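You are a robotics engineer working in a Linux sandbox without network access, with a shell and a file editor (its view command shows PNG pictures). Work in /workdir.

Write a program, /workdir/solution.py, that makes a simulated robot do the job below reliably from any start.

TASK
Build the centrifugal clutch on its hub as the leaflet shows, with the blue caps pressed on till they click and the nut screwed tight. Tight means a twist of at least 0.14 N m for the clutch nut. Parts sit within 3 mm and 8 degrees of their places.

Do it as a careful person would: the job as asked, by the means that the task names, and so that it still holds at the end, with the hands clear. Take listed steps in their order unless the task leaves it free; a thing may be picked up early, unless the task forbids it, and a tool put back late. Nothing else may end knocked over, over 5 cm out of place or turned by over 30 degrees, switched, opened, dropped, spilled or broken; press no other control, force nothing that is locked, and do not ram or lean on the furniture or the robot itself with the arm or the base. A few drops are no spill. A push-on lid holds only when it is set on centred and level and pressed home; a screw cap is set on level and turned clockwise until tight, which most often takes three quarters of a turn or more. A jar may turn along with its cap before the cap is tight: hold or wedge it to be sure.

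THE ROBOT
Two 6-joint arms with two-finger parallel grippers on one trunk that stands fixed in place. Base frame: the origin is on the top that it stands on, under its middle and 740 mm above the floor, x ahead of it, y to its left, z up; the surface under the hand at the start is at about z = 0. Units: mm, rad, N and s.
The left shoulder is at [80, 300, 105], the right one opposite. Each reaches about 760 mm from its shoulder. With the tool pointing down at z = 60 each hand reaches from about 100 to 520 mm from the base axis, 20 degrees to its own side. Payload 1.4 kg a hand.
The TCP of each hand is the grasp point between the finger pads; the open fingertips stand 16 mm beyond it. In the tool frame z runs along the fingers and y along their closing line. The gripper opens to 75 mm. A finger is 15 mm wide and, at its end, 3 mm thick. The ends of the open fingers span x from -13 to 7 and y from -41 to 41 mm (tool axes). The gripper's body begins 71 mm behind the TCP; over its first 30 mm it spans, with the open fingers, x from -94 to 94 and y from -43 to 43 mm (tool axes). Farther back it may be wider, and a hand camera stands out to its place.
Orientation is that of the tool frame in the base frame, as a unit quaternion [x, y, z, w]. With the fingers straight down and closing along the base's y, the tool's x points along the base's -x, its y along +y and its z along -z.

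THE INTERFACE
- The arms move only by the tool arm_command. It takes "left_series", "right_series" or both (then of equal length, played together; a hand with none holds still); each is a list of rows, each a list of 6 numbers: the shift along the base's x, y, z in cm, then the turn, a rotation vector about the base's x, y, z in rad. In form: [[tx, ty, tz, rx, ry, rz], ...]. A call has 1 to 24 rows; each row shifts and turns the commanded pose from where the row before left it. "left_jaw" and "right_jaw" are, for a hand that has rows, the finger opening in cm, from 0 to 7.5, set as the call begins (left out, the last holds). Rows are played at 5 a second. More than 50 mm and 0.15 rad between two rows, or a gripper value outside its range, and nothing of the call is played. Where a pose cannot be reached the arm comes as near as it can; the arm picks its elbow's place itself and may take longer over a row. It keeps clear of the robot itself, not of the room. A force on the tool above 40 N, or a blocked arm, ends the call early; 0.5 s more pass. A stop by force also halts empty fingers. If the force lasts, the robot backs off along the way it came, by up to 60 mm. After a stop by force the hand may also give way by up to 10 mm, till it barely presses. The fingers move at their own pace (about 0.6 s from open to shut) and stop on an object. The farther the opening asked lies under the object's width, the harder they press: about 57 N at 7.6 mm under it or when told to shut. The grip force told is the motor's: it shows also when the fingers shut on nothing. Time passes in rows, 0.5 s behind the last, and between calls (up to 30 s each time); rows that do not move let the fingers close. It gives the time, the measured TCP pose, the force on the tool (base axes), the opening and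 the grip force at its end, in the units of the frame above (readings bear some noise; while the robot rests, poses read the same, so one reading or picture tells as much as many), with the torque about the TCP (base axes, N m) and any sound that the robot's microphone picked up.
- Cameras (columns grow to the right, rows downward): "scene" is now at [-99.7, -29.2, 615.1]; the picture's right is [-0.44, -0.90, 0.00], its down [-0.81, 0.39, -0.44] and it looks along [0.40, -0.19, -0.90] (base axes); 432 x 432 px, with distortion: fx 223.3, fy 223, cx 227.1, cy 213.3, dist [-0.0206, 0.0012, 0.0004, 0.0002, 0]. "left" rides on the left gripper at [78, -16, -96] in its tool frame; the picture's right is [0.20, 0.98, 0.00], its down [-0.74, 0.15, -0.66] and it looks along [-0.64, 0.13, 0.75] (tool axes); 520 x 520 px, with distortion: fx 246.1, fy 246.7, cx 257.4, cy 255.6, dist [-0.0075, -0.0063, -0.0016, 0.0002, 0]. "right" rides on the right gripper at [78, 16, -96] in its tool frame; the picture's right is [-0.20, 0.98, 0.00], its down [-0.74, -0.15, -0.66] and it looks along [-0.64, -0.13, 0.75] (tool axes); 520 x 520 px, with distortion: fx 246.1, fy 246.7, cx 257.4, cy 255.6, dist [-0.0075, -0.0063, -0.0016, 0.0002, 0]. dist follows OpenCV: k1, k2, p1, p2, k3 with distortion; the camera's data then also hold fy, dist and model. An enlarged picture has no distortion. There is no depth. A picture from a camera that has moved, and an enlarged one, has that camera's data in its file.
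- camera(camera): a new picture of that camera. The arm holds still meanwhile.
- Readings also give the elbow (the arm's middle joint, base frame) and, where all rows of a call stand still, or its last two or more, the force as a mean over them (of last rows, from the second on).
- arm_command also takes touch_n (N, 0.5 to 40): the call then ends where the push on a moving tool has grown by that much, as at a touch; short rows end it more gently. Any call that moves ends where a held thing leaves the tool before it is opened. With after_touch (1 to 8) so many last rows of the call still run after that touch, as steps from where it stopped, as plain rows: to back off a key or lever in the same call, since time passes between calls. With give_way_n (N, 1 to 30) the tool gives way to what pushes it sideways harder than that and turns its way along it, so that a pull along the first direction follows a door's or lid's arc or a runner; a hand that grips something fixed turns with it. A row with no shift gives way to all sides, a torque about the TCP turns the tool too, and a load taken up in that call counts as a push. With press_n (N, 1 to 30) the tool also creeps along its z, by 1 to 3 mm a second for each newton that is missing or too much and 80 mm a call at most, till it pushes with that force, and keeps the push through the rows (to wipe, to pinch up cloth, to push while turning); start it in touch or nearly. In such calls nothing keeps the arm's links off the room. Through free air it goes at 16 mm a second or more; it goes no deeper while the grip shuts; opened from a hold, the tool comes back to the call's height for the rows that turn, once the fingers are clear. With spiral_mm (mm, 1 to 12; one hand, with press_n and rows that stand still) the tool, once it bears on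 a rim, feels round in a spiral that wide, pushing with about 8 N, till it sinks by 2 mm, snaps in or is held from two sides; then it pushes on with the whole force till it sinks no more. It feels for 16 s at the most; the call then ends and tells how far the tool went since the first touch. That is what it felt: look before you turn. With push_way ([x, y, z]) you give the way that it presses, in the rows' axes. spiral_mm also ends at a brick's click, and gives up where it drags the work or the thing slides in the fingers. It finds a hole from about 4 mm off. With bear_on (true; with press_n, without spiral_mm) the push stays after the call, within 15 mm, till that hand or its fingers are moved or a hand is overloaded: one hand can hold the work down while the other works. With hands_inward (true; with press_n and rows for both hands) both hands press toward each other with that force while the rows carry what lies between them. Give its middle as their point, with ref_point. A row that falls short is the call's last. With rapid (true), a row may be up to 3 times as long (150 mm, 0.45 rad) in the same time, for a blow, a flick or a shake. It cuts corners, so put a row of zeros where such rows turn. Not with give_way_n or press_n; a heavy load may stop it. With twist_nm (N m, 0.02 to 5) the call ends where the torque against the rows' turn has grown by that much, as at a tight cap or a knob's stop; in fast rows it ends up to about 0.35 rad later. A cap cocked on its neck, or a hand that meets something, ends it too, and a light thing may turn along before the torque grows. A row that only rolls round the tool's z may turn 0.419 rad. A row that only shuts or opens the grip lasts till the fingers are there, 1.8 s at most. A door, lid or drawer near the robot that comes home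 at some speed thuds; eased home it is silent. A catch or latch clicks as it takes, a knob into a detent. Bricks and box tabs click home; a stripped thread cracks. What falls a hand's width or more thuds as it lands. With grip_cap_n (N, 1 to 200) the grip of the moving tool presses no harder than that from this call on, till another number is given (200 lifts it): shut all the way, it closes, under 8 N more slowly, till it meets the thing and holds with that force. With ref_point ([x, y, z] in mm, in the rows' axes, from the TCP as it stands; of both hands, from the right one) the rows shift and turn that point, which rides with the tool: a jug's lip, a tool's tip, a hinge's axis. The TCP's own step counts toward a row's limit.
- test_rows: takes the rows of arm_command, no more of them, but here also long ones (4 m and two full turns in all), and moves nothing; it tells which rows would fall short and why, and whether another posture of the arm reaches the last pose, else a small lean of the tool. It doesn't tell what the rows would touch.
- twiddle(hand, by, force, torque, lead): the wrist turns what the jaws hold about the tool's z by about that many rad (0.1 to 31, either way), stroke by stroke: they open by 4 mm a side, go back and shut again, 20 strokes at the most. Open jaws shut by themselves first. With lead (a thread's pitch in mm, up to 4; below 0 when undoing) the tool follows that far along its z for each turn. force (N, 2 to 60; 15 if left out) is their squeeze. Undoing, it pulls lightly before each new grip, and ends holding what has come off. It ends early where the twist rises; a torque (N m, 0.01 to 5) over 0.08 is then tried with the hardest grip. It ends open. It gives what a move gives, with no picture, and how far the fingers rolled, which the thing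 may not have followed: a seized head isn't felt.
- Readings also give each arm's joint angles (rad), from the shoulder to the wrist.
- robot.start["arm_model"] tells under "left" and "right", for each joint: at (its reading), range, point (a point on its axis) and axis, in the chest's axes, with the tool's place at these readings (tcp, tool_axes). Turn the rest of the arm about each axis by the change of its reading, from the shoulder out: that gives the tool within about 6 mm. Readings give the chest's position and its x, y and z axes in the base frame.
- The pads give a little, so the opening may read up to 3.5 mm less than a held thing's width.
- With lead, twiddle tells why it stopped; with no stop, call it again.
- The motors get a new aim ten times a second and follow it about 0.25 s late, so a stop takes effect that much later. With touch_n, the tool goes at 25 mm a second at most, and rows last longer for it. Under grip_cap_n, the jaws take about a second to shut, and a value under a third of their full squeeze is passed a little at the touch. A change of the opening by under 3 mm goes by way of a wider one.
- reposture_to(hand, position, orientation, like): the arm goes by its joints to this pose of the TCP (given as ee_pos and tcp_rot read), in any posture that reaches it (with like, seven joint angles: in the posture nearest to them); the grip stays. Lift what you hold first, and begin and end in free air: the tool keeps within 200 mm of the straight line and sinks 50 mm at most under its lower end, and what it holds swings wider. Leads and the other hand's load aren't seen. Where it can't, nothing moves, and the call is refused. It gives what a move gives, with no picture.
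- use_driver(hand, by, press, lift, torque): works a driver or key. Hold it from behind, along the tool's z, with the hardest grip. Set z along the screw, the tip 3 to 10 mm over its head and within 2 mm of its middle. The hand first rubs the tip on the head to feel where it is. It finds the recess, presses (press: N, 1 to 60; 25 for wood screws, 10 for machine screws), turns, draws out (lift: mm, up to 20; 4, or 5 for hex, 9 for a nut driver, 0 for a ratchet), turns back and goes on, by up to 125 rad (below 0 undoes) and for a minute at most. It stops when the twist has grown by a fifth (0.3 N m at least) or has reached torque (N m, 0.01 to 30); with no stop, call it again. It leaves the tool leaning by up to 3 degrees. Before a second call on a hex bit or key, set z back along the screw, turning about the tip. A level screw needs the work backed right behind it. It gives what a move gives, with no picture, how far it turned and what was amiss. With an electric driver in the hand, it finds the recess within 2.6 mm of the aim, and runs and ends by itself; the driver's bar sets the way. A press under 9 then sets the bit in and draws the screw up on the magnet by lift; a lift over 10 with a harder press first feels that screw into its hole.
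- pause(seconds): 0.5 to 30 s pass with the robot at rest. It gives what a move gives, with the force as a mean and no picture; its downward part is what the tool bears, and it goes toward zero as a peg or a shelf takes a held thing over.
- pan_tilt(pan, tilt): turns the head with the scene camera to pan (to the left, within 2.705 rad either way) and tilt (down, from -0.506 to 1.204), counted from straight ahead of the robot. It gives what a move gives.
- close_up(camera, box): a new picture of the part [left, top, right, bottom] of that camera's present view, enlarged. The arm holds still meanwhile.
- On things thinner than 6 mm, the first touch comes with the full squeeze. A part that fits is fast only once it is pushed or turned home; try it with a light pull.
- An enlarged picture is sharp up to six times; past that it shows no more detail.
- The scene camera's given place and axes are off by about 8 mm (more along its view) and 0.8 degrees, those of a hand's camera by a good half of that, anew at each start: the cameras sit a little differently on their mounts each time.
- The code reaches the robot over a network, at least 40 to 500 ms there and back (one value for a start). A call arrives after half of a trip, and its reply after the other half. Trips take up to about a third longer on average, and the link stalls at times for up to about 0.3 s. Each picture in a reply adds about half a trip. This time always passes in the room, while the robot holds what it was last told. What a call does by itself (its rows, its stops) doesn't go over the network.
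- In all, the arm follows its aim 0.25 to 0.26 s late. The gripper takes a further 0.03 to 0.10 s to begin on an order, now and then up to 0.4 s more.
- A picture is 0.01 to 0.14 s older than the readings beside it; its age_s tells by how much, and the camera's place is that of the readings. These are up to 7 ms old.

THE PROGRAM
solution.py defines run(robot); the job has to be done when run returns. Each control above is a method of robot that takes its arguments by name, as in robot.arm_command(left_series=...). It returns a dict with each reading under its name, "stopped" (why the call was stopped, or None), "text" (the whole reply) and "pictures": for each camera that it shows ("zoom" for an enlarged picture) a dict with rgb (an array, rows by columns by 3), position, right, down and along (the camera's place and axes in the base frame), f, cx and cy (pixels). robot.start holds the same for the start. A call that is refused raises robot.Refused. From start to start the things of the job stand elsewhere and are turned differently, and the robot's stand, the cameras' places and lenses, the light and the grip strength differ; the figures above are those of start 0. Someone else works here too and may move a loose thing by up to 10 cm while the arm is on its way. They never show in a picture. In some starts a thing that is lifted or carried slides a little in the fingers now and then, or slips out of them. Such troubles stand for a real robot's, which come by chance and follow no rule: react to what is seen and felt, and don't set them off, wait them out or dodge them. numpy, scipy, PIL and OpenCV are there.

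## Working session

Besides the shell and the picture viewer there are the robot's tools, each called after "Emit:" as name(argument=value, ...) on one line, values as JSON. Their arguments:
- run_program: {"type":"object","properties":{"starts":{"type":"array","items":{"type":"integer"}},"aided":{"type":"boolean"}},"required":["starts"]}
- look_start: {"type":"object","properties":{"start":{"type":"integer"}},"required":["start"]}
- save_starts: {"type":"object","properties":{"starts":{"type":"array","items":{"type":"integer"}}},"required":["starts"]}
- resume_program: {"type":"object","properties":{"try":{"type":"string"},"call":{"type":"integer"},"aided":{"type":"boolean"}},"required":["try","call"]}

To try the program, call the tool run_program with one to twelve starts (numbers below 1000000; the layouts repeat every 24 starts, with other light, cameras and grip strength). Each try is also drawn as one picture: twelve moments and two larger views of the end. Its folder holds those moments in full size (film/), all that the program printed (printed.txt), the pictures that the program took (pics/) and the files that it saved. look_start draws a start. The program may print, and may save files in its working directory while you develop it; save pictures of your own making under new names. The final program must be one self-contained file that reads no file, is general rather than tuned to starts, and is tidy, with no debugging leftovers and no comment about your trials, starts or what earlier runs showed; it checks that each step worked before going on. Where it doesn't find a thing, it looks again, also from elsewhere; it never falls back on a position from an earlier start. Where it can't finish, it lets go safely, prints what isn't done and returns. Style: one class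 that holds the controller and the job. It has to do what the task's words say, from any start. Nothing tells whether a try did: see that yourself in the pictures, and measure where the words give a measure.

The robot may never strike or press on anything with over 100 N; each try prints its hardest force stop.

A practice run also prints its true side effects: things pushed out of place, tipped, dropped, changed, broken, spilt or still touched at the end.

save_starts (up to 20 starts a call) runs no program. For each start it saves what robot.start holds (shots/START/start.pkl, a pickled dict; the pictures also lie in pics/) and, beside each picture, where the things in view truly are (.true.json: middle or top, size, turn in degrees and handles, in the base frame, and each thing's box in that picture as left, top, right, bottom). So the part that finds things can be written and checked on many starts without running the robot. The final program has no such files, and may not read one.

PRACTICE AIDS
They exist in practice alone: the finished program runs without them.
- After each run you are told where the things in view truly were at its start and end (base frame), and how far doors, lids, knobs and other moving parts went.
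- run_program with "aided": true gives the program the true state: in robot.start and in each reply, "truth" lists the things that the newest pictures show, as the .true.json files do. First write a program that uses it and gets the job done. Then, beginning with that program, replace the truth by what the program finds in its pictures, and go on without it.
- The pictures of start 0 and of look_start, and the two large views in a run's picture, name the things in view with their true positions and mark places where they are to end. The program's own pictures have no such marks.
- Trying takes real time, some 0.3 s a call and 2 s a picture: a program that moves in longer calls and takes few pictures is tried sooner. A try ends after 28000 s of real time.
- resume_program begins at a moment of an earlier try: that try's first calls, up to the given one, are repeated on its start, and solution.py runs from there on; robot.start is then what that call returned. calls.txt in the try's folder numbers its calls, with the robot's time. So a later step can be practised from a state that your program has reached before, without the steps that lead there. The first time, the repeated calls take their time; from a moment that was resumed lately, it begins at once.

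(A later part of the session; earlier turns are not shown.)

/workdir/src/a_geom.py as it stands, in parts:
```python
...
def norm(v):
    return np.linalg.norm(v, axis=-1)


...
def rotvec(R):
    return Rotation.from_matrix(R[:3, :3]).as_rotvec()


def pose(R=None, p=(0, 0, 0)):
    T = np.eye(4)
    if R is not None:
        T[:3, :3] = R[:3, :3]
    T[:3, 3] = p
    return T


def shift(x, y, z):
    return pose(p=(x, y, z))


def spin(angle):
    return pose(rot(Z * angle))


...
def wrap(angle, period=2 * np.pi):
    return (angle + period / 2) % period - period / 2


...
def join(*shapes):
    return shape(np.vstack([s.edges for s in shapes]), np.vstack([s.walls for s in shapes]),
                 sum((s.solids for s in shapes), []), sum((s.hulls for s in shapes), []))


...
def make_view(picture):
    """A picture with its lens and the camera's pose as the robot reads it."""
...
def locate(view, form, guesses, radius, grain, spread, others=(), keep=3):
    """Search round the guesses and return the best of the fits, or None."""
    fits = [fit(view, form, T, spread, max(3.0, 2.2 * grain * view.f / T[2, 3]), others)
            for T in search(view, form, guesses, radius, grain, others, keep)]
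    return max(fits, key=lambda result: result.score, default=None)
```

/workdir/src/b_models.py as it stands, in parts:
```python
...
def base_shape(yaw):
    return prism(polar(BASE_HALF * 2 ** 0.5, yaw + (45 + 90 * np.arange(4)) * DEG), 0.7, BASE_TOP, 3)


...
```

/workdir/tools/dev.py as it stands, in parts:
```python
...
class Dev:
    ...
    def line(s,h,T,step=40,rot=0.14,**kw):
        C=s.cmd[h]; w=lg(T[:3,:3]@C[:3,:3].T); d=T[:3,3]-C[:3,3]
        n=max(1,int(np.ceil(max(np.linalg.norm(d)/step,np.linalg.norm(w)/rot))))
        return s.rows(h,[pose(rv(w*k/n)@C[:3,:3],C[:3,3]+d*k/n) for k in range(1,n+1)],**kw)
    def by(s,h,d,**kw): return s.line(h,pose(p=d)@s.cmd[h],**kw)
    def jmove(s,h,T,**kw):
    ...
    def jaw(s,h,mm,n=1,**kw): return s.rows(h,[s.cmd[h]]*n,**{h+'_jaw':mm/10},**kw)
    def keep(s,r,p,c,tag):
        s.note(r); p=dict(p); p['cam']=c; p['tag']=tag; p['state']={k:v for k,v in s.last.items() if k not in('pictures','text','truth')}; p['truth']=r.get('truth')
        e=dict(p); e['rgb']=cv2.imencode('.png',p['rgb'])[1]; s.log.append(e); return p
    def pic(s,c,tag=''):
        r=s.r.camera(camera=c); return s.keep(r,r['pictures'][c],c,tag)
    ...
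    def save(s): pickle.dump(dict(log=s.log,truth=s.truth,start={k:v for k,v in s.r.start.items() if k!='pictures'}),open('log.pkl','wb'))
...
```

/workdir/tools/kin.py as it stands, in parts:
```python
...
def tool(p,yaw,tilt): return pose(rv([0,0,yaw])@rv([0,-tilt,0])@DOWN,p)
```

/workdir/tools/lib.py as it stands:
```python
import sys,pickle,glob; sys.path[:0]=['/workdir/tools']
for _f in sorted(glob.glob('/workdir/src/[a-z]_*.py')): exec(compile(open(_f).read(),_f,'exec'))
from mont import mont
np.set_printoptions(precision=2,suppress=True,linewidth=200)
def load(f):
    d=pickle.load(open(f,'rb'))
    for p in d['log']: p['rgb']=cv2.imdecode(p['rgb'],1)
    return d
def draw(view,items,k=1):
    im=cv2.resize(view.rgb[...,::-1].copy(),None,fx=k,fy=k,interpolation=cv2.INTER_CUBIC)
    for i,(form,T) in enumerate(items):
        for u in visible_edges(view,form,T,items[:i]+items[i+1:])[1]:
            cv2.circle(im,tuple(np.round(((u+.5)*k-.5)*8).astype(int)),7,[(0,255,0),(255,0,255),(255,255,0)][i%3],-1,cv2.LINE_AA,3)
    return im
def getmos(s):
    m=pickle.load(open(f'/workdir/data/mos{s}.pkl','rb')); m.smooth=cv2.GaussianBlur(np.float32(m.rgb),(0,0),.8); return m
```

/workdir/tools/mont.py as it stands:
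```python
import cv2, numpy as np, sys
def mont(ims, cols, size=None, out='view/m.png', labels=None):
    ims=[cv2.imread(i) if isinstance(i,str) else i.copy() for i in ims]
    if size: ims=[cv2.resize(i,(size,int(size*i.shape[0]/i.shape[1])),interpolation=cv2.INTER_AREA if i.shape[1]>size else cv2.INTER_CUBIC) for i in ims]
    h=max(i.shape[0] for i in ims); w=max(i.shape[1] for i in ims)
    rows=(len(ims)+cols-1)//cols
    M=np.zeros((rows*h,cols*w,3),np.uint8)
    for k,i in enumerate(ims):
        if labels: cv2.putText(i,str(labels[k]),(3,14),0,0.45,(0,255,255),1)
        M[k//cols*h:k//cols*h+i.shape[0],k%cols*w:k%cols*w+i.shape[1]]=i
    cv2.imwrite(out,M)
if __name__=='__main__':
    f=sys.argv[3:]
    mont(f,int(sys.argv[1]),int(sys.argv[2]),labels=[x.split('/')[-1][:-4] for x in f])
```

View /workdir/view/m.png

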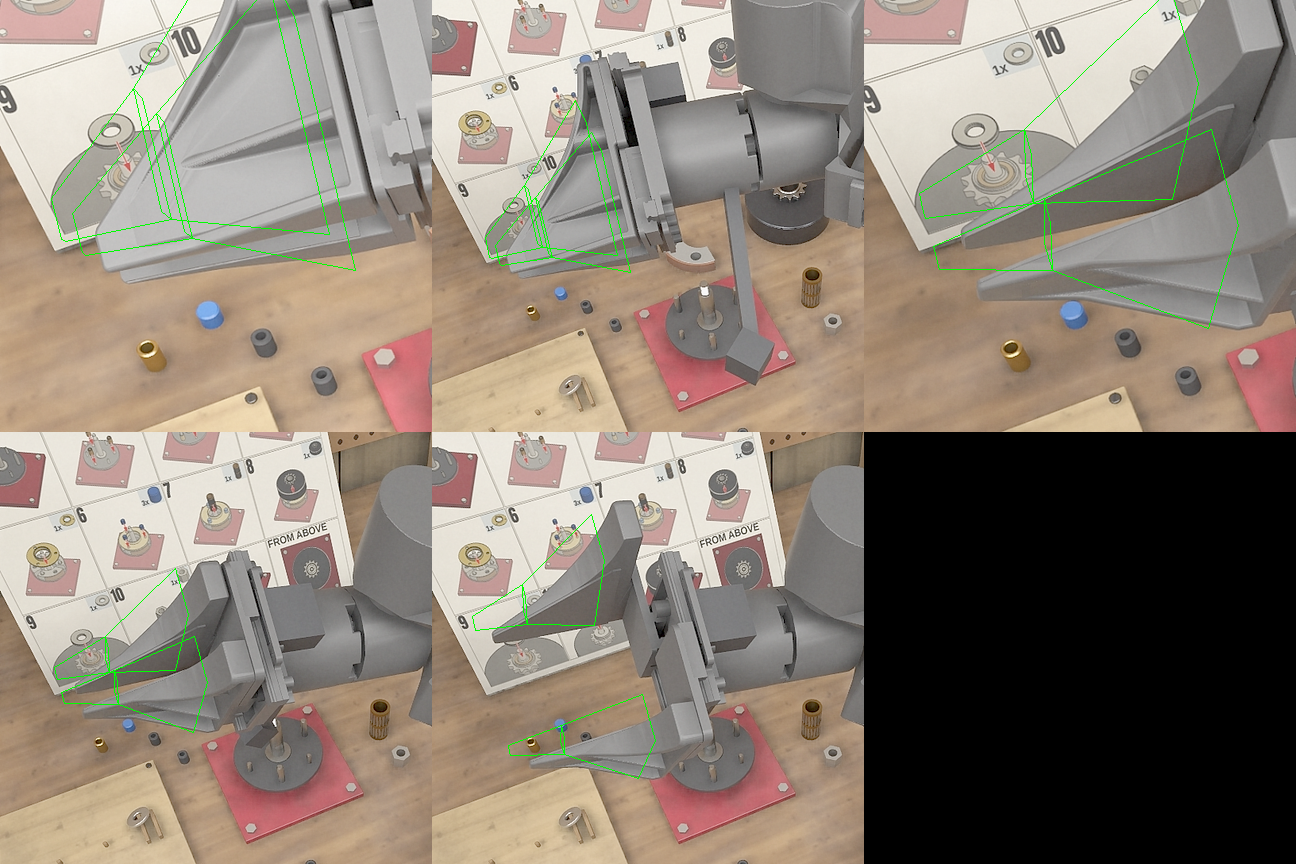

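```bash
cd /workdir; cat > src/c_arm.py <<'E'


# ---------------------------------------------------------------- the arms
# Joint angles count about the axes below for both arms, from an arm stretched straight up.

ARM_FEET = {"left": np.array([60.0, 300, 105]), "right": np.array([60.0, -300, 105])}
JOINT_AXES = np.array([Z, Y, Y, Y, X, Z])
LINKS = np.array([[20, 0, 0], [0, 0, 264], [-60, 0, 245], [0, 0, 74], [0, 0, 0], [44, 0, 166.3]])
LINK_MASSES = np.array([0, 1.5, 1.0, 0.45, 0.4, 0.7])
JOINT_RANGE = np.array([[-2.58, -1.535, 0.3, -1.535, -1.535, -2.059],
                        [2.58, 2.059, 3.054, 1.535, 1.535, 2.059]])
DOWN = np.diag([-1.0, 1, -1])


def chain(foot, joints):
    """The tool's pose, the joints' axes, and the places of the joints and the tool."""
    R, axes, places = np.eye(3), [], [foot]
    for axis, link, angle in zip(JOINT_AXES, LINKS, joints):
        R = R @ rot(axis * angle)
        axes.append(R @ axis)
        places.append(places[-1] + R @ link)
    return pose(R, places[-1]), np.array(axes), np.array(places)


def tool_at(foot, joints):
    return chain(foot, joints)[0]


def joints_for(foot, T):
    """The joint angles for a tool pose, or for many; out of range where it is out of reach."""
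    R = T[..., :3, :3]
    wrist = T[..., :3, 3] - R @ LINKS[5] - foot
    turn = np.arctan2(wrist[..., 1], wrist[..., 0])
    cos, sin = np.cos(turn)[..., None], np.sin(turn)[..., None]
    outward, sideways = cos * R[..., 0, :] + sin * R[..., 1, :], cos * R[..., 1, :] - sin * R[..., 0, :]
    pitch = np.arctan2(outward[..., 2], R[..., 2, 2])
    pitch = wrap(pitch - 2) + 2
    out = norm(wrist[..., :2]) - LINKS[0, 0] - LINKS[3, 2] * np.sin(pitch)
    up = wrist[..., 2] - LINKS[3, 2] * np.cos(pitch)
    upper, fore = norm(LINKS[1:3])
    bend = np.arccos(np.clip((out ** 2 + up ** 2 - upper ** 2 - fore ** 2) / (2 * upper * fore), -1, 1))
    shoulder = np.arctan2(out, up) - np.arctan2(fore * np.sin(bend), upper + fore * np.cos(bend))
    elbow = bend - np.arctan2(LINKS[2, 0], LINKS[2, 2])
    return np.stack([turn, shoulder, elbow, pitch - shoulder - elbow,
                     -np.arcsin(np.clip(sideways[..., 2], -1, 1)),
                     np.arctan2(sideways[..., 0], sideways[..., 1])], -1)


def slack(joints):
    """How far the joint nearest to its limit is from it."""
    return np.minimum(joints - JOINT_RANGE[0], JOINT_RANGE[1] - joints).min(-1)


def weight_torques(axes, places):
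    """The torque of the arm's weight on each joint, in N m."""
    middles = (places[:-1] + places[1:]) / 2
    levers = [LINK_MASSES[j:] @ (middles[j:] - places[j]) for j in range(6)]
    return (axes * np.cross(levers, -0.00981 * Z)).sum(1)
E
cat > solution.py <<'E'
import sys; sys.path.insert(0,'/workdir/tools')
from lib import *
def run(robot):
    H=('left','right')
    rd=lambda r,h: pose(Rotation.from_quat(r[h+'_tcp_rot']).as_matrix(),r[h+'_ee_pos'])
    cmd={h:rd(robot.start,h) for h in H}; LOG=[]
    def go(qs,tag):
        rows={h:[] for h in H}
        for h in H:
            for q in qs:
                T=tool_at(ARM_FEET[h],q); C=cmd[h]; rows[h].append([float(x) for x in np.r_[(T[:3,3]-C[:3,3])/10,rotvec(T@inv(C))]]); cmd[h]=T
        r=robot.arm_command(left_series=rows['left'],right_series=rows['right'])
        LOG.append((tag,qs[-1],[joints_for(ARM_FEET[h],rd(r,h)) for h in H],[r[h+'_ft_force']+r[h+'_torque'] for h in H],r['clock'],[rd(r,h)[:3,3]-cmd[h][:3,3] for h in H]))
    q=joints_for(ARM_FEET['left'],cmd['left']); q0=joints_for(ARM_FEET['left'],pose(rot(-Y*.15)@DOWN,[370,300,130]))
    go([q+(q0-q)*k/4 for k in range(1,5)],'start')
    for a in [.1,.2,.3,.4,.5,.6,.8,1,.9,.8,.7,.6,.5,.4,.3,.2,.1,0,-.2,-.4,-.4,-.4,-3,-3,0,0,3,0]: go([q0+a*DEG],'step%.1f'%a)
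    robot.pause(seconds=5); go([q0],'paused')
    rng=np.random.default_rng(0)
    for k in range(6):
        q=q0+rng.normal(size=6)*.5*DEG
        go([q+a*DEG for a in (1.2,-1,.8,-.6,.45,-.3,.15,0)],'dither')
    pickle.dump(LOG,open('log.pkl','wb'))
E
```

```text
(no output)
```

Emit:
run_program(starts=[0], aided=true)

```text
start 0: the program crashed; ended at 30 s after 26 calls; force stops 0; side effects: none; picture: runs/010_start0/film.png
truly, at the start (base frame, mm): clutch shoe middle [165.0, -340.0, 8.0], turned -107.0 degrees; clutch shoe middle [434.0, -150.0, 8.0], turned 77.0 degrees; bronze pivot bush middle [255.0, 162.0, 17.0], turned -33.0 degrees; clutch shoe middle [249.0, -364.0, 8.0], turned -4.0 degrees; side plate middle [129.0, -520.0, 6.0], turned 174.0 degrees; needle bearing middle [311.0, -258.0, 24.0], turned 56.0 degrees; sprocket drum middle [451.0, -295.0, 24.0], turned 9.0 degrees; thrust washer middle [313.0, 38.0, 16.0], turned -103.0 degrees; blue retaining cap middle [250.0, 111.0, 14.0], turned -120.0 degrees; blue retaining cap middle [106.0, 170.0, 5.0], turned 134.0 degrees; clutch nut middle [264.0, -263.0, 8.0], turned 19.0 degrees; hand cleaner tin middle [665.0, 270.0, 50.0], turned -100.0 degrees; clutch leaflet middle [629.0, -130.0, 133.0], turned -90.0 degrees; rusty recoil spring middle [570.0, 520.0, 7.0], turned -90.0 degrees; scrap tray middle [170.0, 515.0, 14.0], turned -90.0 degrees; gasket set carton middle [675.0, -630.0, 55.0], turned -94.0 degrees
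truly, at the end (base frame, mm): clutch shoe middle [165.0, -340.0, 8.0], turned -107.0 degrees; clutch shoe middle [434.0, -150.0, 8.0], turned 77.0 degrees; bronze pivot bush middle [255.0, 162.0, 17.0], turned -33.0 degrees; clutch shoe middle [249.0, -364.0, 8.0], turned -4.0 degrees; side plate middle [129.0, -520.0, 6.0], turned 174.0 degrees; needle bearing middle [311.0, -258.0, 24.0], turned 56.0 degrees; sprocket drum middle [451.0, -295.0, 24.0], turned 9.0 degrees; thrust washer middle [313.0, 38.0, 16.0], turned -103.0 degrees; blue retaining cap middle [250.0, 111.0, 14.0], turned -120.0 degrees; blue retaining cap middle [106.0, 170.0, 5.0], turned 134.0 degrees; clutch nut middle [264.0, -263.0, 8.0], turned 19.0 degrees; hand cleaner tin middle [665.0, 270.0, 50.0], turned -100.0 degrees; clutch leaflet middle [629.0, -130.0, 133.0], turned -90.0 degrees; rusty recoil spring middle [570.0, 520.0, 7.0], turned -90.0 degrees; scrap tray middle [170.0, 515.0, 14.0], turned -90.0 degrees; gasket set carton middle [675.0, -630.0, 55.0], turned -94.0 degrees
Traceback (most recent call last):
  File "solution.py", line 16, in run
    for a in [.1,.2,.3,.4,.5,.6,.8,1,.9,.8,.7,.6,.5,.4,.3,.2,.1,0,-.2,-.4,-.4,-.4,-3,-3,0,0,3,0]: go([q0+a*DEG],'step%.1f'%a)
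                                                                                                  ~~^^^^^^^^^^^^^^^^^^^^^^^^^
  File "solution.py", line 12, in go
    r=robot.arm_command(left_series=rows['left'],right_series=rows['right'])
Refused: row 1 steps farther than a row can; nothing moved
```

```bash
cd /workdir; python3 - <<'E'
import sys; sys.path.insert(0,'tools')
from lib import *
L=pickle.load(open(sorted(glob.glob('runs/*/log.pkl'))[-1],'rb'))
for t,q,r,f,c,e in L: print('%-8s'%t,c,(r[0]-q)/DEG,(r[1]-q)/DEG,e[0].round(1),np.round(f[0][:3]))
E
```

```text
Traceback (most recent call last):
  File "<stdin>", line 4, in <module>
ValueError: not enough values to unpack (expected 6, got 3)
```

```bash
cd /workdir; sed -i 's/-3,-3,0,0,3,0\]/-2,-2,0,0,2,0]/; s/(1.2,-1,.8,-.6,.45,-.3,.15,0)/(0,.9,-.75,.6,-.45,.3,-.15,0)/' solution.py
```

```text
(no output)
```

Emit:
run_program(starts=[0], aided=true)

```text
start 0: the program ran to its end; ended at 57 s after 37 calls; force stops 0; side effects: none; picture: runs/011_start0/film.png
truly, at the start (base frame, mm): clutch shoe middle [165.0, -340.0, 8.0], turned -107.0 degrees; clutch shoe middle [434.0, -150.0, 8.0], turned 77.0 degrees; bronze pivot bush middle [255.0, 162.0, 17.0], turned -33.0 degrees; clutch shoe middle [249.0, -364.0, 8.0], turned -4.0 degrees; side plate middle [129.0, -520.0, 6.0], turned 174.0 degrees; needle bearing middle [311.0, -258.0, 24.0], turned 56.0 degrees; sprocket drum middle [451.0, -295.0, 24.0], turned 9.0 degrees; thrust washer middle [313.0, 38.0, 16.0], turned -103.0 degrees; blue retaining cap middle [250.0, 111.0, 14.0], turned -120.0 degrees; blue retaining cap middle [106.0, 170.0, 5.0], turned 134.0 degrees; clutch nut middle [264.0, -263.0, 8.0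], turned 19.0 degrees; hand cleaner tin middle [665.0, 270.0, 50.0], turned -100.0 degrees; clutch leaflet middle [629.0, -130.0, 133.0], turned -90.0 degrees; rusty recoil spring middle [570.0, 520.0, 7.0], turned -90.0 degrees; scrap tray middle [170.0, 515.0, 14.0], turned -90.0 degrees; gasket set carton middle [675.0, -630.0, 55.0], turned -94.0 degrees
truly, at the end (base frame, mm): clutch shoe middle [165.0, -340.0, 8.0], turned -107.0 degrees; clutch shoe middle [434.0, -150.0, 8.0], turned 77.0 degrees; bronze pivot bush middle [255.0, 162.0, 17.0], turned -33.0 degrees; clutch shoe middle [249.0, -364.0, 8.0], turned -4.0 degrees; side plate middle [129.0, -520.0, 6.0], turned 174.0 degrees; needle bearing middle [311.0, -258.0, 24.0], turned 56.0 degrees; sprocket drum middle [451.0, -295.0, 24.0], turned 9.0 degrees; thrust washer middle [313.0, 38.0, 16.0], turned -103.0 degrees; blue retaining cap middle [250.0, 111.0, 14.0], turned -120.0 degrees; blue retaining cap middle [106.0, 170.0, 5.0], turned 134.0 degrees; clutch nut middle [264.0, -263.0, 8.0], turned 19.0 degrees; hand cleaner tin middle [665.0, 270.0, 50.0], turned -100.0 degrees; clutch leaflet middle [629.0, -130.0, 133.0], turned -90.0 degrees; scrap tray middle [170.0, 515.0, 14.0], turned -90.0 degrees; rusty recoil spring middle [570.0, 520.0, 7.0], turned -90.0 degrees
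```

```bash
cd /workdir; python3 - <<'E'
import sys; sys.path.insert(0,'tools')
from lib import *
L=pickle.load(open(sorted(glob.glob('runs/*/log.pkl'))[-1],'rb'))
for t,q,r,f,c,e in L: print('%-8s'%t,c,*np.round((r[0]-q)/DEG*100).astype(int),'|',*np.round((r[1]-q)/DEG*100).astype(int),'|',*e[0].round(1),'|',*np.round(f[0][:3]).astype(int))
E
```

```text
start    1.6 -29 52 -62 44 9 -7 | -6 44 -26 15 21 -19 | 0.9 -1.9 0.1 | 6 0 2
step0.1  2.7 -15 22 -10 3 13 -5 | 2 20 8 -13 1 -22 | 0.4 -1.2 -0.7 | 1 -1 0
step0.2  3.9 -20 10 -15 -10 4 -10 | -8 8 3 -25 -9 -32 | 1.1 -1.2 0.1 | 1 -1 0
step0.3  5.0 -24 18 -20 14 -17 -13 | -3 20 -12 16 7 -16 | 0.3 -0.9 -0.1 | -4 -1 -1
step0.4  6.3 -45 -10 15 -22 -28 -23 | -22 12 -29 11 -16 -35 | 0.3 -1.8 -0.2 | 4 0 3
step0.5  7.5 -8 -18 3 -21 2 0 | -4 5 -2 -4 1 -19 | 0.7 -0.5 0.7 | 1 -1 0
step0.6  8.8 -27 -20 8 -19 -20 -7 | -32 -19 40 -29 -10 -24 | 0.4 -0.9 0.6 | 2 0 1
step0.8  10.0 -25 -17 3 -20 -15 -6 | -24 -11 1 12 -5 -28 | 0.6 -0.9 0.7 | 1 -1 1
step1.0  11.1 -27 -32 6 -10 -35 -18 | -11 -16 -7 0 -11 -27 | 0.1 -0.5 1.3 | 1 -1 0
step0.9  12.2 -8 -24 18 0 -24 0 | -14 5 -17 18 -14 -29 | -0.8 0.3 0.4 | -2 0 -1
step0.8  13.3 -10 -9 14 -3 -14 10 | 9 18 -6 1 9 -7 | -0.5 -0.0 -0.1 | 0 0 0
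step0.7  14.4 9 12 3 16 -4 16 | -6 8 25 -36 -6 -22 | -0.8 0.7 -0.7 | -4 0 -2
step0.6  15.6 9 14 7 -6 -6 18 | 8 16 26 -15 16 4 | 0.0 0.8 -1.0 | -3 -1 -2
step0.5  16.9 6 27 -8 14 4 26 | 8 11 31 -20 2 -7 | -0.2 0.4 -1.0 | -1 0 0
step0.4  18.0 10 7 5 5 2 30 | -6 18 -13 24 21 -21 | -0.4 0.7 -0.6 | 1 1 0
step0.3  19.1 17 22 -9 34 12 37 | 0 16 6 -9 20 -3 | -1.0 0.8 -0.7 | -1 0 0
step0.2  20.3 2 30 5 19 6 0 | 9 27 -10 15 30 5 | -0.9 -0.0 -1.7 | 1 0 -1
step0.1  21.4 13 38 -27 39 15 0 | 26 9 21 -26 41 22 | -0.4 0.3 -0.7 | 0 1 -1
step0.0  22.6 10 30 0 15 24 8 | 15 33 -10 11 14 26 | -0.5 -0.1 -1.5 | 1 1 0
step-0.2 23.7 -8 22 3 11 -5 17 | 11 27 2 7 20 34 | -0.5 -0.1 -1.3 | 1 1 1
step-0.4 25.1 30 17 10 0 13 -3 | 14 31 -19 28 22 -8 | -0.3 1.2 -1.3 | -4 0 -4
step-0.4 26.3 16 8 21 -14 11 -4 | 8 29 -17 16 23 9 | -0.2 0.5 -1.3 | 0 1 -1
step-0.4 27.4 16 8 21 -14 11 -4 | 8 29 -17 16 23 9 | -0.2 0.5 -1.3 | 0 0 0
step-2.0 28.6 13 28 16 7 5 25 | 21 56 -30 37 13 -14 | -0.7 0.8 -2.3 | 1 0 0
step-2.0 29.9 15 28 22 2 17 26 | 3 35 -22 15 23 2 | -0.7 0.6 -2.5 | 0 0 -1
step0.0  31.0 0 -10 -7 -18 -12 -10 | -3 -11 -4 -20 0 9 | 1.0 0.3 0.8 | -2 -1 -1
step0.0  32.1 -2 -13 -7 -16 -24 -12 | -3 -13 3 -25 0 9 | 0.9 0.5 0.9 | 1 0 -1
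step2.0  33.2 4 -19 -16 -9 -7 -24 | 3 -32 -12 -10 6 -14 | 1.0 0.2 1.5 | 5 -1 2
step0.0  34.6 28 33 -13 25 15 27 | 19 39 -60 66 26 29 | -0.4 1.3 -1.1 | 0 1 -3
paused   41.5 26 26 -10 17 27 36 | 31 5 -33 27 27 29 | -0.2 0.9 -0.9 | 1 0 0
dither   44.1 -12 -1 24 -20 5 1 | 38 4 -8 6 9 5 | -0.1 -0.8 -1.0 | -1 1 -1
dither   46.7 5 -9 7 -5 -10 -9 | -22 16 3 -2 11 -14 | -0.1 0.5 0.2 | 3 0 2
dither   49.2 -17 21 -8 -18 -22 -21 | -3 -23 25 -19 16 1 | 1.2 -0.5 -0.7 | 1 0 0
dither   51.8 -24 9 8 -5 -12 -7 | -3 8 -10 2 0 -21 | -0.1 -1.0 -0.8 | -2 -1 -1
dither   54.4 -21 17 -12 16 -9 -7 | -4 9 -19 19 3 -14 | -0.1 -0.9 -0.3 | -2 0 -1
dither   57.0 -11 -12 -9 0 -3 -11 | -8 -34 19 -28 -3 -8 | 0.3 -0.6 1.0 | -1 0 0
```

```bash
cd /workdir; cat > solution.py <<'E'
import sys; sys.path.insert(0,'/workdir/tools')
from dev import *
def run(robot):
    d=Dev(robot); h='right'
    d.jmove(h,tool([330,-160,150],.5,.2)); d.line(h,tool([345,-130,130],.5,.1)); p=d.pic(h)
    def look():
        for k in range(2):
            r=robot.close_up(camera=h,box=[160,130,360,330]); q=d.keep(r,r['pictures']['zoom'],h,'z'); d.log[-1]['now']={k:v for k,v in r.items() if k not in('pictures','truth')}; d.log[-1]['cmd']=d.cmd[h]
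    look()
    for v in [(0,.4,0)]*7+[(0,-.4,0)]*7+[(.4,0,0)]*4+[(0,0,-1)]*4: d.by(h,v); look()
    d.save()
E
cat > tools/t1.py <<'E'
from lib import *
d=load(sorted(glob.glob('runs/*/log.pkl'))[-1]); form=join(SPINDLE,base_shape(-44*DEG)); T=None
L=[p for p in d['log'] if p['tag']=='z']; print(L[0]['now'],{k:v for k,v in L[0].items() if k not in('rgb','now','state','truth','cmd')})
for i,p in enumerate(L):
    v=make_view(p); st=p['state']; R=pose(Rotation.from_quat(st['right_tcp_rot']).as_matrix(),st['right_ee_pos'])
    if T is None:
        G=inv(v.pose)@shift(311.7,-125.4,0)@spin(45*DEG); M=inv(v.pose)@R
        T=locate(v,form,[shift(*G[:3,3]*k)@G for k in(-.06,-.03,0,.03,.06)],30,2,[15,15,15,.07,.07,.07]).pose; W=v.pose@T
    f=fit(v,form,T,[5,5,5,.03,.03,.03],12); T=f.pose; c=p['cmd']
    e=lambda A: ' '.join('%5.2f'%x for x in np.r_[A[:3,3]-L[0]['cmd'][:3,3],rotvec(A@inv(c))/DEG])
    print('%.1f %.1f %.0f'%tuple(c[:3,3]-L[0]['cmd'][:3,3]),'|',e(R)[:17] if i%2==0 else ' '*17,'|',e(v.pose@M),'|',e(W@inv(T)@M))
E
```

```text
(no output)
```

Emit:
run_program(starts=[0], aided=true)

```text
start 0: the program ran to its end; ended at 58 s after 71 calls; force stops 0; side effects: none; picture: runs/012_start0/film.png
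truly, at the start (base frame, mm): clutch shoe middle [165.0, -340.0, 8.0], turned -107.0 degrees; clutch shoe middle [434.0, -150.0, 8.0], turned 77.0 degrees; bronze pivot bush middle [255.0, 162.0, 17.0], turned -33.0 degrees; clutch shoe middle [249.0, -364.0, 8.0], turned -4.0 degrees; side plate middle [129.0, -520.0, 6.0], turned 174.0 degrees; needle bearing middle [311.0, -258.0, 24.0], turned 56.0 degrees; sprocket drum middle [451.0, -295.0, 24.0], turned 9.0 degrees; thrust washer middle [313.0, 38.0, 16.0], turned -103.0 degrees; blue retaining cap middle [250.0, 111.0, 14.0], turned -120.0 degrees; blue retaining cap middle [106.0, 170.0, 5.0], turned 134.0 degrees; clutch nut middle [264.0, -263.0, 8.0], turned 19.0 degrees; hand cleaner tin middle [665.0, 270.0, 50.0], turned -100.0 degrees; clutch leaflet middle [629.0, -130.0, 133.0], turned -90.0 degrees; rusty recoil spring middle [570.0, 520.0, 7.0], turned -90.0 degrees; scrap tray middle [170.0, 515.0, 14.0], turned -90.0 degrees; gasket set carton middle [675.0, -630.0, 55.0], turned -94.0 degrees
truly, at the end (base frame, mm): bronze pivot bush middle [431.0, 49.0, 8.0], turned -32.0 degrees; clutch shoe middle [165.0, -340.0, 8.0], turned -107.0 degrees; rubber damper middle [374.0, -33.0, 7.0], turned 96.0 degrees; clutch shoe middle [434.0, -150.0, 8.0], turned 77.0 degrees; bronze pivot bush middle [255.0, 162.0, 17.0], turned -33.0 degrees; clutch shoe middle [249.0, -364.0, 8.0], turned -4.0 degrees; side plate middle [129.0, -520.0, 6.0], turned 174.0 degrees; needle bearing middle [311.0, -258.0, 24.0], turned 56.0 degrees; sprocket drum middle [451.0, -295.0, 24.0], turned 9.0 degrees; thrust washer middle [313.0, 38.0, 16.0], turned -103.0 degrees; blue retaining cap middle [250.0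, 111.0, 14.0], turned -120.0 degrees; blue retaining cap middle [106.0, 170.0, 5.0], turned 134.0 degrees; clutch nut middle [264.0, -263.0, 8.0], turned 19.0 degrees; hand cleaner tin middle [665.0, 270.0, 50.0], turned -100.0 degrees; clutch leaflet middle [629.0, -130.0, 133.0], turned -90.0 degrees; rusty recoil spring middle [570.0, 520.0, 7.0], turned -90.0 degrees
```

```bash
cd /workdir; python3 tools/t1.py
```

```text
{'stopped': None, 'text': '2.59 times; it has an f, cx and cy of its own', '2.59 times; it has an f, cx and cy of its own': ''} {'position': array([ 261.6, -157.1,  216.3]), 'right': array([-0.29,  0.96,  0.02]), 'down': array([0.66, 0.19, 0.72]), 'along': array([ 0.69,  0.23, -0.69]), 'f': 637.9, 'cx': 253.2, 'cy': 325.8, 'age_s': 0.109, 'cam': 'right', 'tag': 'z'}
0.0 0.0 0 |  0.60  0.40 -2.80 |  0.60  0.40 -2.80 -0.03  0.40  0.10 |  0.60  0.40 -2.80 -0.03  0.40  0.10
0.0 0.0 0 |                   |  0.61  0.40 -2.79 -0.03  0.39  0.10 |  0.61  0.42 -2.75 -0.04  0.41  0.10
0.0 0.4 0 |  0.70  0.50 -2.70 |  0.62  0.41 -2.67 -0.03  0.38  0.11 |  0.59  0.45 -2.67 -0.03  0.39  0.10
0.0 0.4 0 |                   |  0.63  0.42 -2.67 -0.03  0.38  0.11 |  0.61  0.47 -2.68 -0.02  0.38  0.11
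0.0 0.8 0 |  0.70  0.60 -2.60 |  0.64  0.52 -2.65 -0.02  0.37  0.11 |  0.61  0.53 -2.60 -0.03  0.38  0.11
0.0 0.8 0 |                   |  0.65  0.53 -2.65 -0.02  0.37  0.11 |  0.63  0.55 -2.60 -0.03  0.38  0.12
0.0 1.2 0 |  0.70  0.60 -2.30 |  0.61  0.47 -2.37  0.00  0.32  0.11 |  0.57  0.55 -2.36 -0.00  0.33  0.11
0.0 1.2 0 |                   |  0.51  0.47 -2.37  0.00  0.32  0.11 |  0.56  0.58 -2.36 -0.01  0.33  0.13
0.0 1.6 0 |  0.30  1.30 -2.00 |  0.58  1.13 -2.29  0.05  0.28  0.11 |  0.44  1.20 -1.90  0.03  0.29  0.10
0.0 1.6 0 |                   |  0.58  1.23 -2.19  0.05  0.28  0.11 |  0.43  1.21 -1.83  0.02  0.30  0.09
0.0 2.0 0 |  0.40  1.30 -1.90 |  0.59  1.25 -2.17  0.05  0.27  0.11 |  0.48  1.27 -1.81  0.03  0.30  0.11
0.0 2.0 0 |                   |  0.60  1.25 -2.17  0.05  0.27  0.11 |  0.48  1.29 -1.80  0.02  0.29  0.11
0.0 2.4 0 |  0.40  2.20 -0.90 |  0.32  1.95 -1.25  0.09  0.20  0.08 |  0.48  1.98 -1.00  0.08  0.22  0.08
0.0 2.4 0 |                   |  0.33  1.95 -1.24  0.09  0.19  0.08 |  0.48  2.01 -0.96  0.08  0.22  0.09
0.0 2.8 0 |  0.40  2.20 -0.80 |  0.34  2.07 -1.13  0.09  0.19  0.08 |  0.48  2.05 -0.91  0.08  0.21  0.08
0.0 2.8 0 |                   |  0.35  2.07 -1.12  0.09  0.18  0.08 |  0.45  2.06 -0.83  0.07  0.21  0.07
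0.0 2.4 0 |  0.40  2.30 -0.80 |  0.36  2.08 -1.11  0.10  0.17  0.09 |  0.45  2.08 -0.82  0.08  0.20  0.08
0.0 2.4 0 |                   |  0.36  2.08 -1.10  0.10  0.17  0.09 |  0.42  2.10 -0.84  0.08  0.18  0.07
0.0 2.0 0 |  0.40  2.30 -0.80 |  0.36  2.09 -1.10  0.10  0.17  0.09 |  0.46  2.13 -0.85  0.09  0.19  0.08
0.0 2.0 0 |                   |  0.37  2.09 -1.09  0.10  0.17  0.09 |  0.41  2.13 -0.80  0.09  0.18  0.08
0.0 1.6 0 |  0.40  2.10 -0.70 |  0.27  1.86 -1.10  0.10  0.17  0.07 |  0.27  2.08 -0.78  0.08  0.18  0.09
0.0 1.6 0 |                   |  0.28  1.86 -1.00  0.10  0.17  0.07 |  0.25  2.08 -0.71  0.08  0.19  0.08
0.0 1.2 0 |  0.30  2.10 -0.70 |  0.28  1.85 -1.00  0.09  0.16  0.07 |  0.23  2.08 -0.70  0.07  0.20  0.09
0.0 1.2 0 |                   |  0.28  1.85 -1.00  0.09  0.16  0.07 |  0.24  2.09 -0.74  0.07  0.19  0.09
0.0 0.8 0 | -0.70  0.90 -0.70 | -0.62  1.02 -1.32  0.05  0.24  0.03 | -0.86  1.44 -0.78  0.05  0.26  0.10
0.0 0.8 0 |                   | -0.72  1.02 -1.33  0.05  0.24  0.03 | -0.86  1.45 -0.80  0.05  0.25  0.11
0.0 0.4 0 | -0.70  0.90 -0.80 | -0.72  1.02 -1.33  0.05  0.24  0.03 | -0.89  1.43 -0.79  0.04  0.26  0.09
0.0 0.4 0 |                   | -0.72  1.02 -1.33  0.05  0.24  0.03 | -0.90  1.41 -0.78  0.04  0.25  0.09
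0.0 0.0 0 | -0.50  0.60 -0.80 | -0.50  0.64 -1.33  0.05  0.24 -0.02 | -0.92  1.40 -0.81  0.05  0.25  0.12
0.0 0.0 0 |                   | -0.50  0.64 -1.33  0.04  0.24 -0.02 | -0.93  1.38 -0.78  0.04  0.25  0.10
0.4 0.0 0 | -0.50  0.60 -0.80 | -0.50  0.63 -1.33  0.04  0.24 -0.02 | -0.93  1.38 -0.78  0.04  0.26  0.11
0.4 0.0 0 |                   | -0.60  0.63 -1.33  0.04  0.24 -0.02 | -0.91  1.38 -0.81  0.03  0.26  0.11
0.8 0.0 0 | -0.60  0.50 -0.80 | -0.60  0.63 -1.33  0.04  0.24 -0.02 | -0.94  1.35 -0.79  0.03  0.26  0.11
0.8 0.0 0 |                   | -0.60  0.63 -1.33  0.04  0.24 -0.02 | -0.93  1.35 -0.83  0.04  0.25  0.12
1.2 0.0 0 | -0.60  0.60 -0.80 | -0.61  0.75 -1.34  0.04  0.24 -0.01 | -0.92  1.35 -0.78  0.03  0.26  0.11
1.2 0.0 0 |                   | -0.61  0.75 -1.34  0.04  0.24 -0.01 | -0.93  1.34 -0.80  0.04  0.23  0.11
1.6 0.0 0 | -0.20  0.40 -0.60 | -0.13  0.46 -1.06  0.06  0.20 -0.02 | -0.73  1.40 -0.53  0.05  0.20  0.15
1.6 0.0 0 |                   | -0.12  0.46 -1.06  0.06  0.19 -0.02 | -0.70  1.40 -0.53  0.05  0.20  0.14
1.6 0.0 -1 |  0.40  0.40 -0.80 |  0.33  0.31 -0.89  0.09  0.16 -0.02 | -0.50  1.46 -0.53  0.05  0.16  0.18
1.6 0.0 -1 |                   |  0.34  0.31 -0.89  0.09  0.16 -0.02 | -0.49  1.44 -0.52  0.06  0.16  0.18
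1.6 0.0 -2 |  0.60  0.90 -1.20 |  0.46  0.90 -1.54  0.13  0.07 -0.00 | -0.07  1.65 -1.00  0.12  0.07  0.17
1.6 0.0 -2 |                   |  0.36  0.89 -1.54  0.13  0.07 -0.01 | -0.08  1.64 -0.99  0.11  0.08  0.18
1.6 0.0 -3 |  0.90  1.20 -2.20 |  0.78  1.32 -2.29  0.18 -0.02  0.03 |  0.34  1.85 -1.97  0.17 -0.01  0.17
1.6 0.0 -3 |                   |  0.78  1.32 -2.29  0.18 -0.02  0.03 |  0.35  1.85 -2.03  0.17 -0.02  0.16
1.6 0.0 -4 |  0.80  0.80 -3.50 |  0.81  0.93 -3.68  0.16  0.04 -0.01 |  0.13  1.70 -3.44  0.13  0.05  0.17
1.6 0.0 -4 |                   |  0.81  0.83 -3.68  0.16  0.04 -0.01 |  0.12  1.69 -3.48  0.13  0.03  0.17
```

```bash
cd /workdir; cat > solution.py <<'E'
import sys; sys.path.insert(0,'/workdir/tools')
from lib import *
def run(robot):
    H=('left','right')
    rd=lambda r,h: pose(Rotation.from_quat(r[h+'_tcp_rot']).as_matrix(),r[h+'_ee_pos'])
    cmd={h:rd(robot.start,h) for h in H}; LOG={}; F=ARM_FEET['left']
    def go(qs,tag):
        rows={h:[] for h in H}
        for h in H:
            for q in qs:
                T=tool_at(ARM_FEET[h],q); C=cmd[h]; rows[h].append([float(x) for x in np.r_[(T[:3,3]-C[:3,3])/10,rotvec(T@inv(C))]]); cmd[h]=T
        r=robot.arm_command(left_series=rows['left'],right_series=rows['right'])
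        LOG.setdefault(tag,[]).append(np.ravel([rd(r,h)[:3,3]-cmd[h][:3,3] for h in H]))
    T0=pose(rot(-Y*.15)@DOWN,[370,300,110]); q=joints_for(F,cmd['left']); q0=joints_for(F,T0)
    go([q+(q0-q)*k/4 for k in range(1,5)],'start')
    rng=np.random.default_rng(0)
    for name,up,side,prof in [('fast',6,1,(1,1,0,0)),('mid',6,1,(1,1,.5,0,0)),('slow',6,1,(1,1,.75,.5,.25,0,0)),('big',12,2.5,(1,1,.5,0,0)),('ease',12,2.5,(1,1,.6,.3,.1,0,0))]:
        for k in range(8):
            T=shift(*rng.normal(size=2)*.8,0)@T0; q=joints_for(F,T); b=joints_for(F,shift(0,0,up)@T)-q+np.array([1,0,0,0,1,1])*side*DEG
            go([q+a*b for a in prof],name)
            go([joints_for(F,shift(0,0,-z)@T) for z in(3,6)],name+'_down')
    for k,v in LOG.items():
        if k.endswith('down'): print(k,'drift',np.mean(np.subtract(v,LOG[k[:-5]]),0),np.std(np.subtract(v,LOG[k[:-5]]),0))
        else: print(k,np.mean(v,0),np.std(v,0))
E
```

```text
(no output)
```

Emit:
run_program(starts=[5], aided=true)

```text
start 5: the program ran to its end; ended at 110 s after 81 calls; force stops 0; side effects: none; picture: runs/013_start5/film.png
truly, at the start (base frame, mm): rubber damper middle [420.0, 238.0, 7.0], turned 68.0 degrees; clutch shoe middle [442.0, 20.0, 8.0], turned 41.0 degrees; bronze pivot bush middle [358.0, 280.0, 17.0], turned 82.0 degrees; clutch shoe middle [143.0, 3.0, 8.0], turned -4.0 degrees; rubber damper middle [312.0, -152.0, 7.0], turned 152.0 degrees; clutch shoe middle [125.0, -128.0, 8.0], turned 173.0 degrees; side plate middle [228.0, -375.0, 6.0], turned 85.0 degrees; needle bearing middle [224.0, 62.0, 24.0], turned 63.0 degrees; sprocket drum middle [370.0, -339.0, 24.0], turned 118.0 degrees; thrust washer middle [306.0, 181.0, 15.0], turned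 -68.0 degrees; blue retaining cap middle [360.0, 353.0, 5.0], turned 176.0 degrees; clutch nut middle [422.0, 125.0, 8.0], turned -105.0 degrees; hand cleaner tin middle [665.0, 370.0, 50.0], turned -100.0 degrees; clutch leaflet middle [608.0, -27.0, 133.0], turned -93.0 degrees; gasket set carton middle [675.0, -530.0, 55.0], turned -94.0 degrees; cylinder head middle [445.0, -655.0, 12.0], turned -90.0 degrees
truly, at the end (base frame, mm): rubber damper middle [420.0, 238.0, 7.0], turned 68.0 degrees; clutch shoe middle [442.0, 20.0, 8.0], turned 41.0 degrees; bronze pivot bush middle [358.0, 280.0, 17.0], turned 82.0 degrees; clutch shoe middle [143.0, 3.0, 8.0], turned -4.0 degrees; rubber damper middle [312.0, -152.0, 7.0], turned 152.0 degrees; clutch shoe middle [125.0, -128.0, 8.0], turned 173.0 degrees; side plate middle [228.0, -375.0, 6.0], turned 85.0 degrees; needle bearing middle [224.0, 62.0, 24.0], turned 63.0 degrees; sprocket drum middle [370.0, -339.0, 24.0], turned 118.0 degrees; thrust washer middle [306.0, 181.0, 15.0], turned -68.0 degrees; blue retaining cap middle [360.0, 353.0, 5.0], turned 176.0 degrees; clutch nut middle [422.0, 125.0, 8.0], turned -105.0 degrees; hand cleaner tin middle [665.0, 370.0, 50.0], turned -100.0 degrees; clutch leaflet middle [608.0, -27.0, 133.0], turned -93.0 degrees; cylinder head middle [445.0, -655.0, 12.0], turned -90.0 degrees; scrap tray middle [170.0, 615.0, 14.0], turned -90.0 degrees
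start [ 0.8 -0.8 -0.7  0.8  0.6 -0.5] [0. 0. 0. 0. 0. 0.]
fast [-0.39  0.25  0.39  0.91  0.99  1.2 ] [0.4  0.42 1.26 0.74 0.87 0.73]
fast_down drift [-0.24 -0.34  0.22 -0.45 -0.36 -0.34] [0.34 0.45 0.7  0.6  0.77 0.8 ]
mid [0.42 0.61 1.36 0.36 1.07 1.1 ] [0.69 0.98 0.85 0.46 0.93 0.86]
mid_down drift [-0.35  0.04 -0.25  0.04 -0.08  0.45] [0.9  0.41 1.28 0.4  0.48 1.05]
slow [0.01 1.37 0.59 0.23 1.63 1.13] [0.4  0.51 0.42 0.56 0.69 0.79]
slow_down drift [-0.01 -0.1   0.31 -0.05 -0.29  0.32] [0.62 0.5  0.74 0.59 0.27 1.11]
big [-0.08  1.25  0.9   0.02  2.    0.86] [0.42 0.48 0.61 0.72 1.03 1.11]
big_down drift [ 0.19 -0.11  0.14  0.14 -0.33  0.69] [1.   0.47 0.8  0.44 0.78 0.62]
ease [-0.04  1.77  0.21  0.28  2.2   0.58] [0.43 0.92 0.52 0.7  0.52 0.96]
ease_down drift [-0.14 -0.48  0.36 -0.02 -0.32  0.22] [0.59 0.55 0.44 0.49 0.46 0.85]
```

```bash
cd /workdir
cat > solution.py <<'E'
import sys; sys.path.insert(0,'/workdir/tools')
from lib import *
from dev import Dev,tool
def run(robot):
    d=Dev(robot); h='right'; F=ARM_FEET[h]
    def show(t):
        q=joints_for(F,d.T(h)); T,A,P=chain(F,q); f=np.array(d.last[h+'_ft_force']); m=np.array(d.last[h+'_torque'])
        print(t,d.T(h)[:3,3],(q-joints_for(F,d.cmd[h]))/DEG,f,(A*(np.cross((T[:3,3]-P[:-1])/1000,f)+m)).sum(1))
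    for yaw,tilt in((0,.15),(1.2,.2)):
        d.jmove(h,tool([400,-210,60],yaw,tilt),right_jaw=0); d.by(h,[0,0,-30],step=15); show('free')
        for k in range(6): d.by(h,[0,0,-7],step=3.5); show(k)
        d.jmove(h,tool([400,-210,25],yaw,tilt)); show('up')
    r=d.rows(h,[d.cmd[h]]*8,press_n=20,push_way=[0,0,-1]); show('press'); print(r['text'][:300]); d.jaw(h,0); show('after'); d.by(h,[0,0,30]); show('lift')
E
```

```text
(no output)
```

Emit:
run_program(starts=[5], aided=true)

```text
start 5: the program ran to its end; ended at 23 s after 21 calls; force stops 0; side effects: none; picture: runs/014_start5/film.png
truly, at the start (base frame, mm): rubber damper middle [420.0, 238.0, 7.0], turned 68.0 degrees; clutch shoe middle [442.0, 20.0, 8.0], turned 41.0 degrees; bronze pivot bush middle [358.0, 280.0, 17.0], turned 82.0 degrees; clutch shoe middle [143.0, 3.0, 8.0], turned -4.0 degrees; rubber damper middle [312.0, -152.0, 7.0], turned 152.0 degrees; clutch shoe middle [125.0, -128.0, 8.0], turned 173.0 degrees; side plate middle [228.0, -375.0, 6.0], turned 85.0 degrees; needle bearing middle [224.0, 62.0, 24.0], turned 63.0 degrees; sprocket drum middle [370.0, -339.0, 24.0], turned 118.0 degrees; thrust washer middle [306.0, 181.0, 15.0], turned -68.0 degrees; blue retaining cap middle [360.0, 353.0, 5.0], turned 176.0 degrees; clutch nut middle [422.0, 125.0, 8.0], turned -105.0 degrees; hand cleaner tin middle [665.0, 370.0, 50.0], turned -100.0 degrees; clutch leaflet middle [608.0, -27.0, 133.0], turned -93.0 degrees; gasket set carton middle [675.0, -530.0, 55.0], turned -94.0 degrees; cylinder head middle [445.0, -655.0, 12.0], turned -90.0 degrees
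truly, at the end (base frame, mm): rubber damper middle [420.0, 238.0, 7.0], turned 68.0 degrees; clutch shoe middle [442.0, 20.0, 8.0], turned 41.0 degrees; bronze pivot bush middle [358.0, 280.0, 17.0], turned 82.0 degrees; clutch shoe middle [143.0, 3.0, 8.0], turned -4.0 degrees; rubber damper middle [312.0, -152.0, 7.0], turned 152.0 degrees; clutch shoe middle [125.0, -128.0, 8.0], turned 173.0 degrees; side plate middle [228.0, -375.0, 6.0], turned 85.0 degrees; needle bearing middle [224.0, 62.0, 24.0], turned 63.0 degrees; sprocket drum middle [370.0, -339.0, 24.0], turned 118.0 degrees; thrust washer middle [306.0, 181.0, 15.0], turned -68.0 degrees; blue retaining cap middle [360.0, 353.0, 5.0], turned 176.0 degrees; blue retaining cap middle [260.0, 192.0, 14.0], turned -161.0 degrees; clutch nut middle [422.0, 125.0, 8.0], turned -105.0 degrees; clutch leaflet middle [608.0, -27.0, 133.0], turned -93.0 degrees; hand cleaner tin middle [665.0, 370.0, 50.0], turned -100.0 degrees; rusty recoil spring middle [570.0, 620.0, 7.0], turned -90.0 degrees
-0.22  0.21 -0.02 -0.02] [-3.6 -2.1  0.1] [-0.35  0.36  1.35  1.08  0.15 -0.13]
0 [ 399.8 -209.8   25.6] [-0.02 -0.56  0.16 -0.   -0.14 -0.02] [0.7 0.4 0.2] [ 0.08 -0.11 -0.28 -0.17 -0.08  0.01]
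1 [ 400.8 -209.6   17.4] [ 0.02 -0.25  0.01 -0.13 -0.02  0.01] [0.3 0.1 1. ] [ 0.01 -0.34 -0.31 -0.05 -0.04  0.01]
2 [ 401.4 -209.2   15.7] [ 0.01 -0.55 -0.84  1.   -0.14 -0.1 ] [1.9 0.6 5.2] [ 0.03 -1.86 -1.81 -0.41 -0.09  0.03]
3 [ 401.4 -209.3   15.3] [ 0.01 -1.21 -1.52  2.22 -0.12 -0.1 ] [3.6 0.7 9.3] [-0.11 -3.3  -3.24 -0.72 -0.04  0.05]
4 [ 401.6 -209.7   14.8] [-0.05 -1.87 -2.17  3.42 -0.09 -0.06] [ 2.3  1.3 14.6] [ 0.22 -5.   -4.13 -0.46 -0.14  0.07]
5 [ 401.3 -209.    14.5] [ 0.02 -2.96 -2.26  4.1  -0.2  -0.09] [-1.6 -0.8 15.4] [-0.14 -4.95 -2.98  0.49  0.   -0.02]
up [ 399.2 -208.8   26.1] [ 0.16 -0.1  -0.11  0.29 -0.12  0.05] [-3.3 -2.1 -1.1] [-0.4   0.64  1.44  0.88  0.19 -0.1 ]
free [ 400.3 -210.3   32.6] [ 0.04 -0.56  0.16 -0.15  0.27  0.45] [2.1 0.2 1.3] [-0.12 -0.52 -0.92 -0.45  0.09 -0.07]
0 [ 399.6 -211.2   24.9] [-0.14 -0.45  0.17  0.06  0.1   0.17] [-6.1 -0.5 -0.7] [ 0.33  0.69  2.12  1.45 -0.19  0.28]
1 [ 400.7 -210.2   19.2] [ 0.03 -0.33 -0.3   0.36  0.22  0.17] [0.  0.2 0.7] [ 0.07 -0.23 -0.18 -0.01  0.02 -0.  ]
2 [ 400.3 -210.1   14.9] [ 0.01 -0.61 -0.58  0.96  0.1   0.15] [1.2 0.4 4.4] [ 0.04 -1.56 -1.46 -0.31  0.07 -0.06]
3 [ 400.5 -210.6   14.6] [-0.03 -1.2  -1.4   2.32  0.21  0.2 ] [ 0.3 -0.2  7.1] [-0.05 -2.39 -1.79 -0.1   0.09 -0.06]
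4 [ 400.4 -210.2   14.4] [ 0.   -2.01 -1.95  3.45  0.14  0.26] [ 1.5 -0.1 11.3] [-0.15 -3.79 -3.09 -0.31  0.2  -0.08]
5 [ 400.5 -210.8   13.9] [-0.08 -2.87 -2.35  4.48  0.17  0.19] [-0.1  1.  15.1] [ 0.41 -4.95 -3.61 -0.06 -0.03 -0.04]
up [ 398.5 -209.6   25.2] [ 0.2   0.03 -0.08  0.38  0.19  0.29] [-2.2 -1.4 -2. ] [-0.26  0.85  1.29  0.61  0.11  0.05]
press [ 402.2 -209.3   13.9] [ 0.18  0.63  1.85 -3.33  0.43  0.44] [ 0.1 -0.8 15.6] [-0.23 -5.17 -3.69 -0.04  0.25 -0.07]
clock: 21.8
left_ee_pos: [397.1, 296.8, 114.1]
left_tcp_rot: [0.001, 1.0, -0.002, -0.012]
left_ft_force: [-0.1, -0.3, -0.5]
left_mean force: [-0.11, 0.08, 0.11]
left_torque: [0.03, 0.03, 0.0]
left_opening: 75.1
left_grip_force: 0.0
left_joint angles: [0.007, 0.45, 0.0, 1.319, 1.398, 1.566, 0.005]
le
after [ 402.2 -209.2   13.9] [ 0.2   0.63  1.84 -3.33  0.43  0.46] [-0.3  0.3 15.4] [ 0.18 -5.06 -3.57  0.02  0.08 -0.03]
lift [ 401.8 -210.3   22.2] [ 0.1   2.25  4.73 -7.1   0.51  0.21] [-3.9 -1.  -1.5] [-0.03  0.81  1.67  0.97  0.04  0.17]
```

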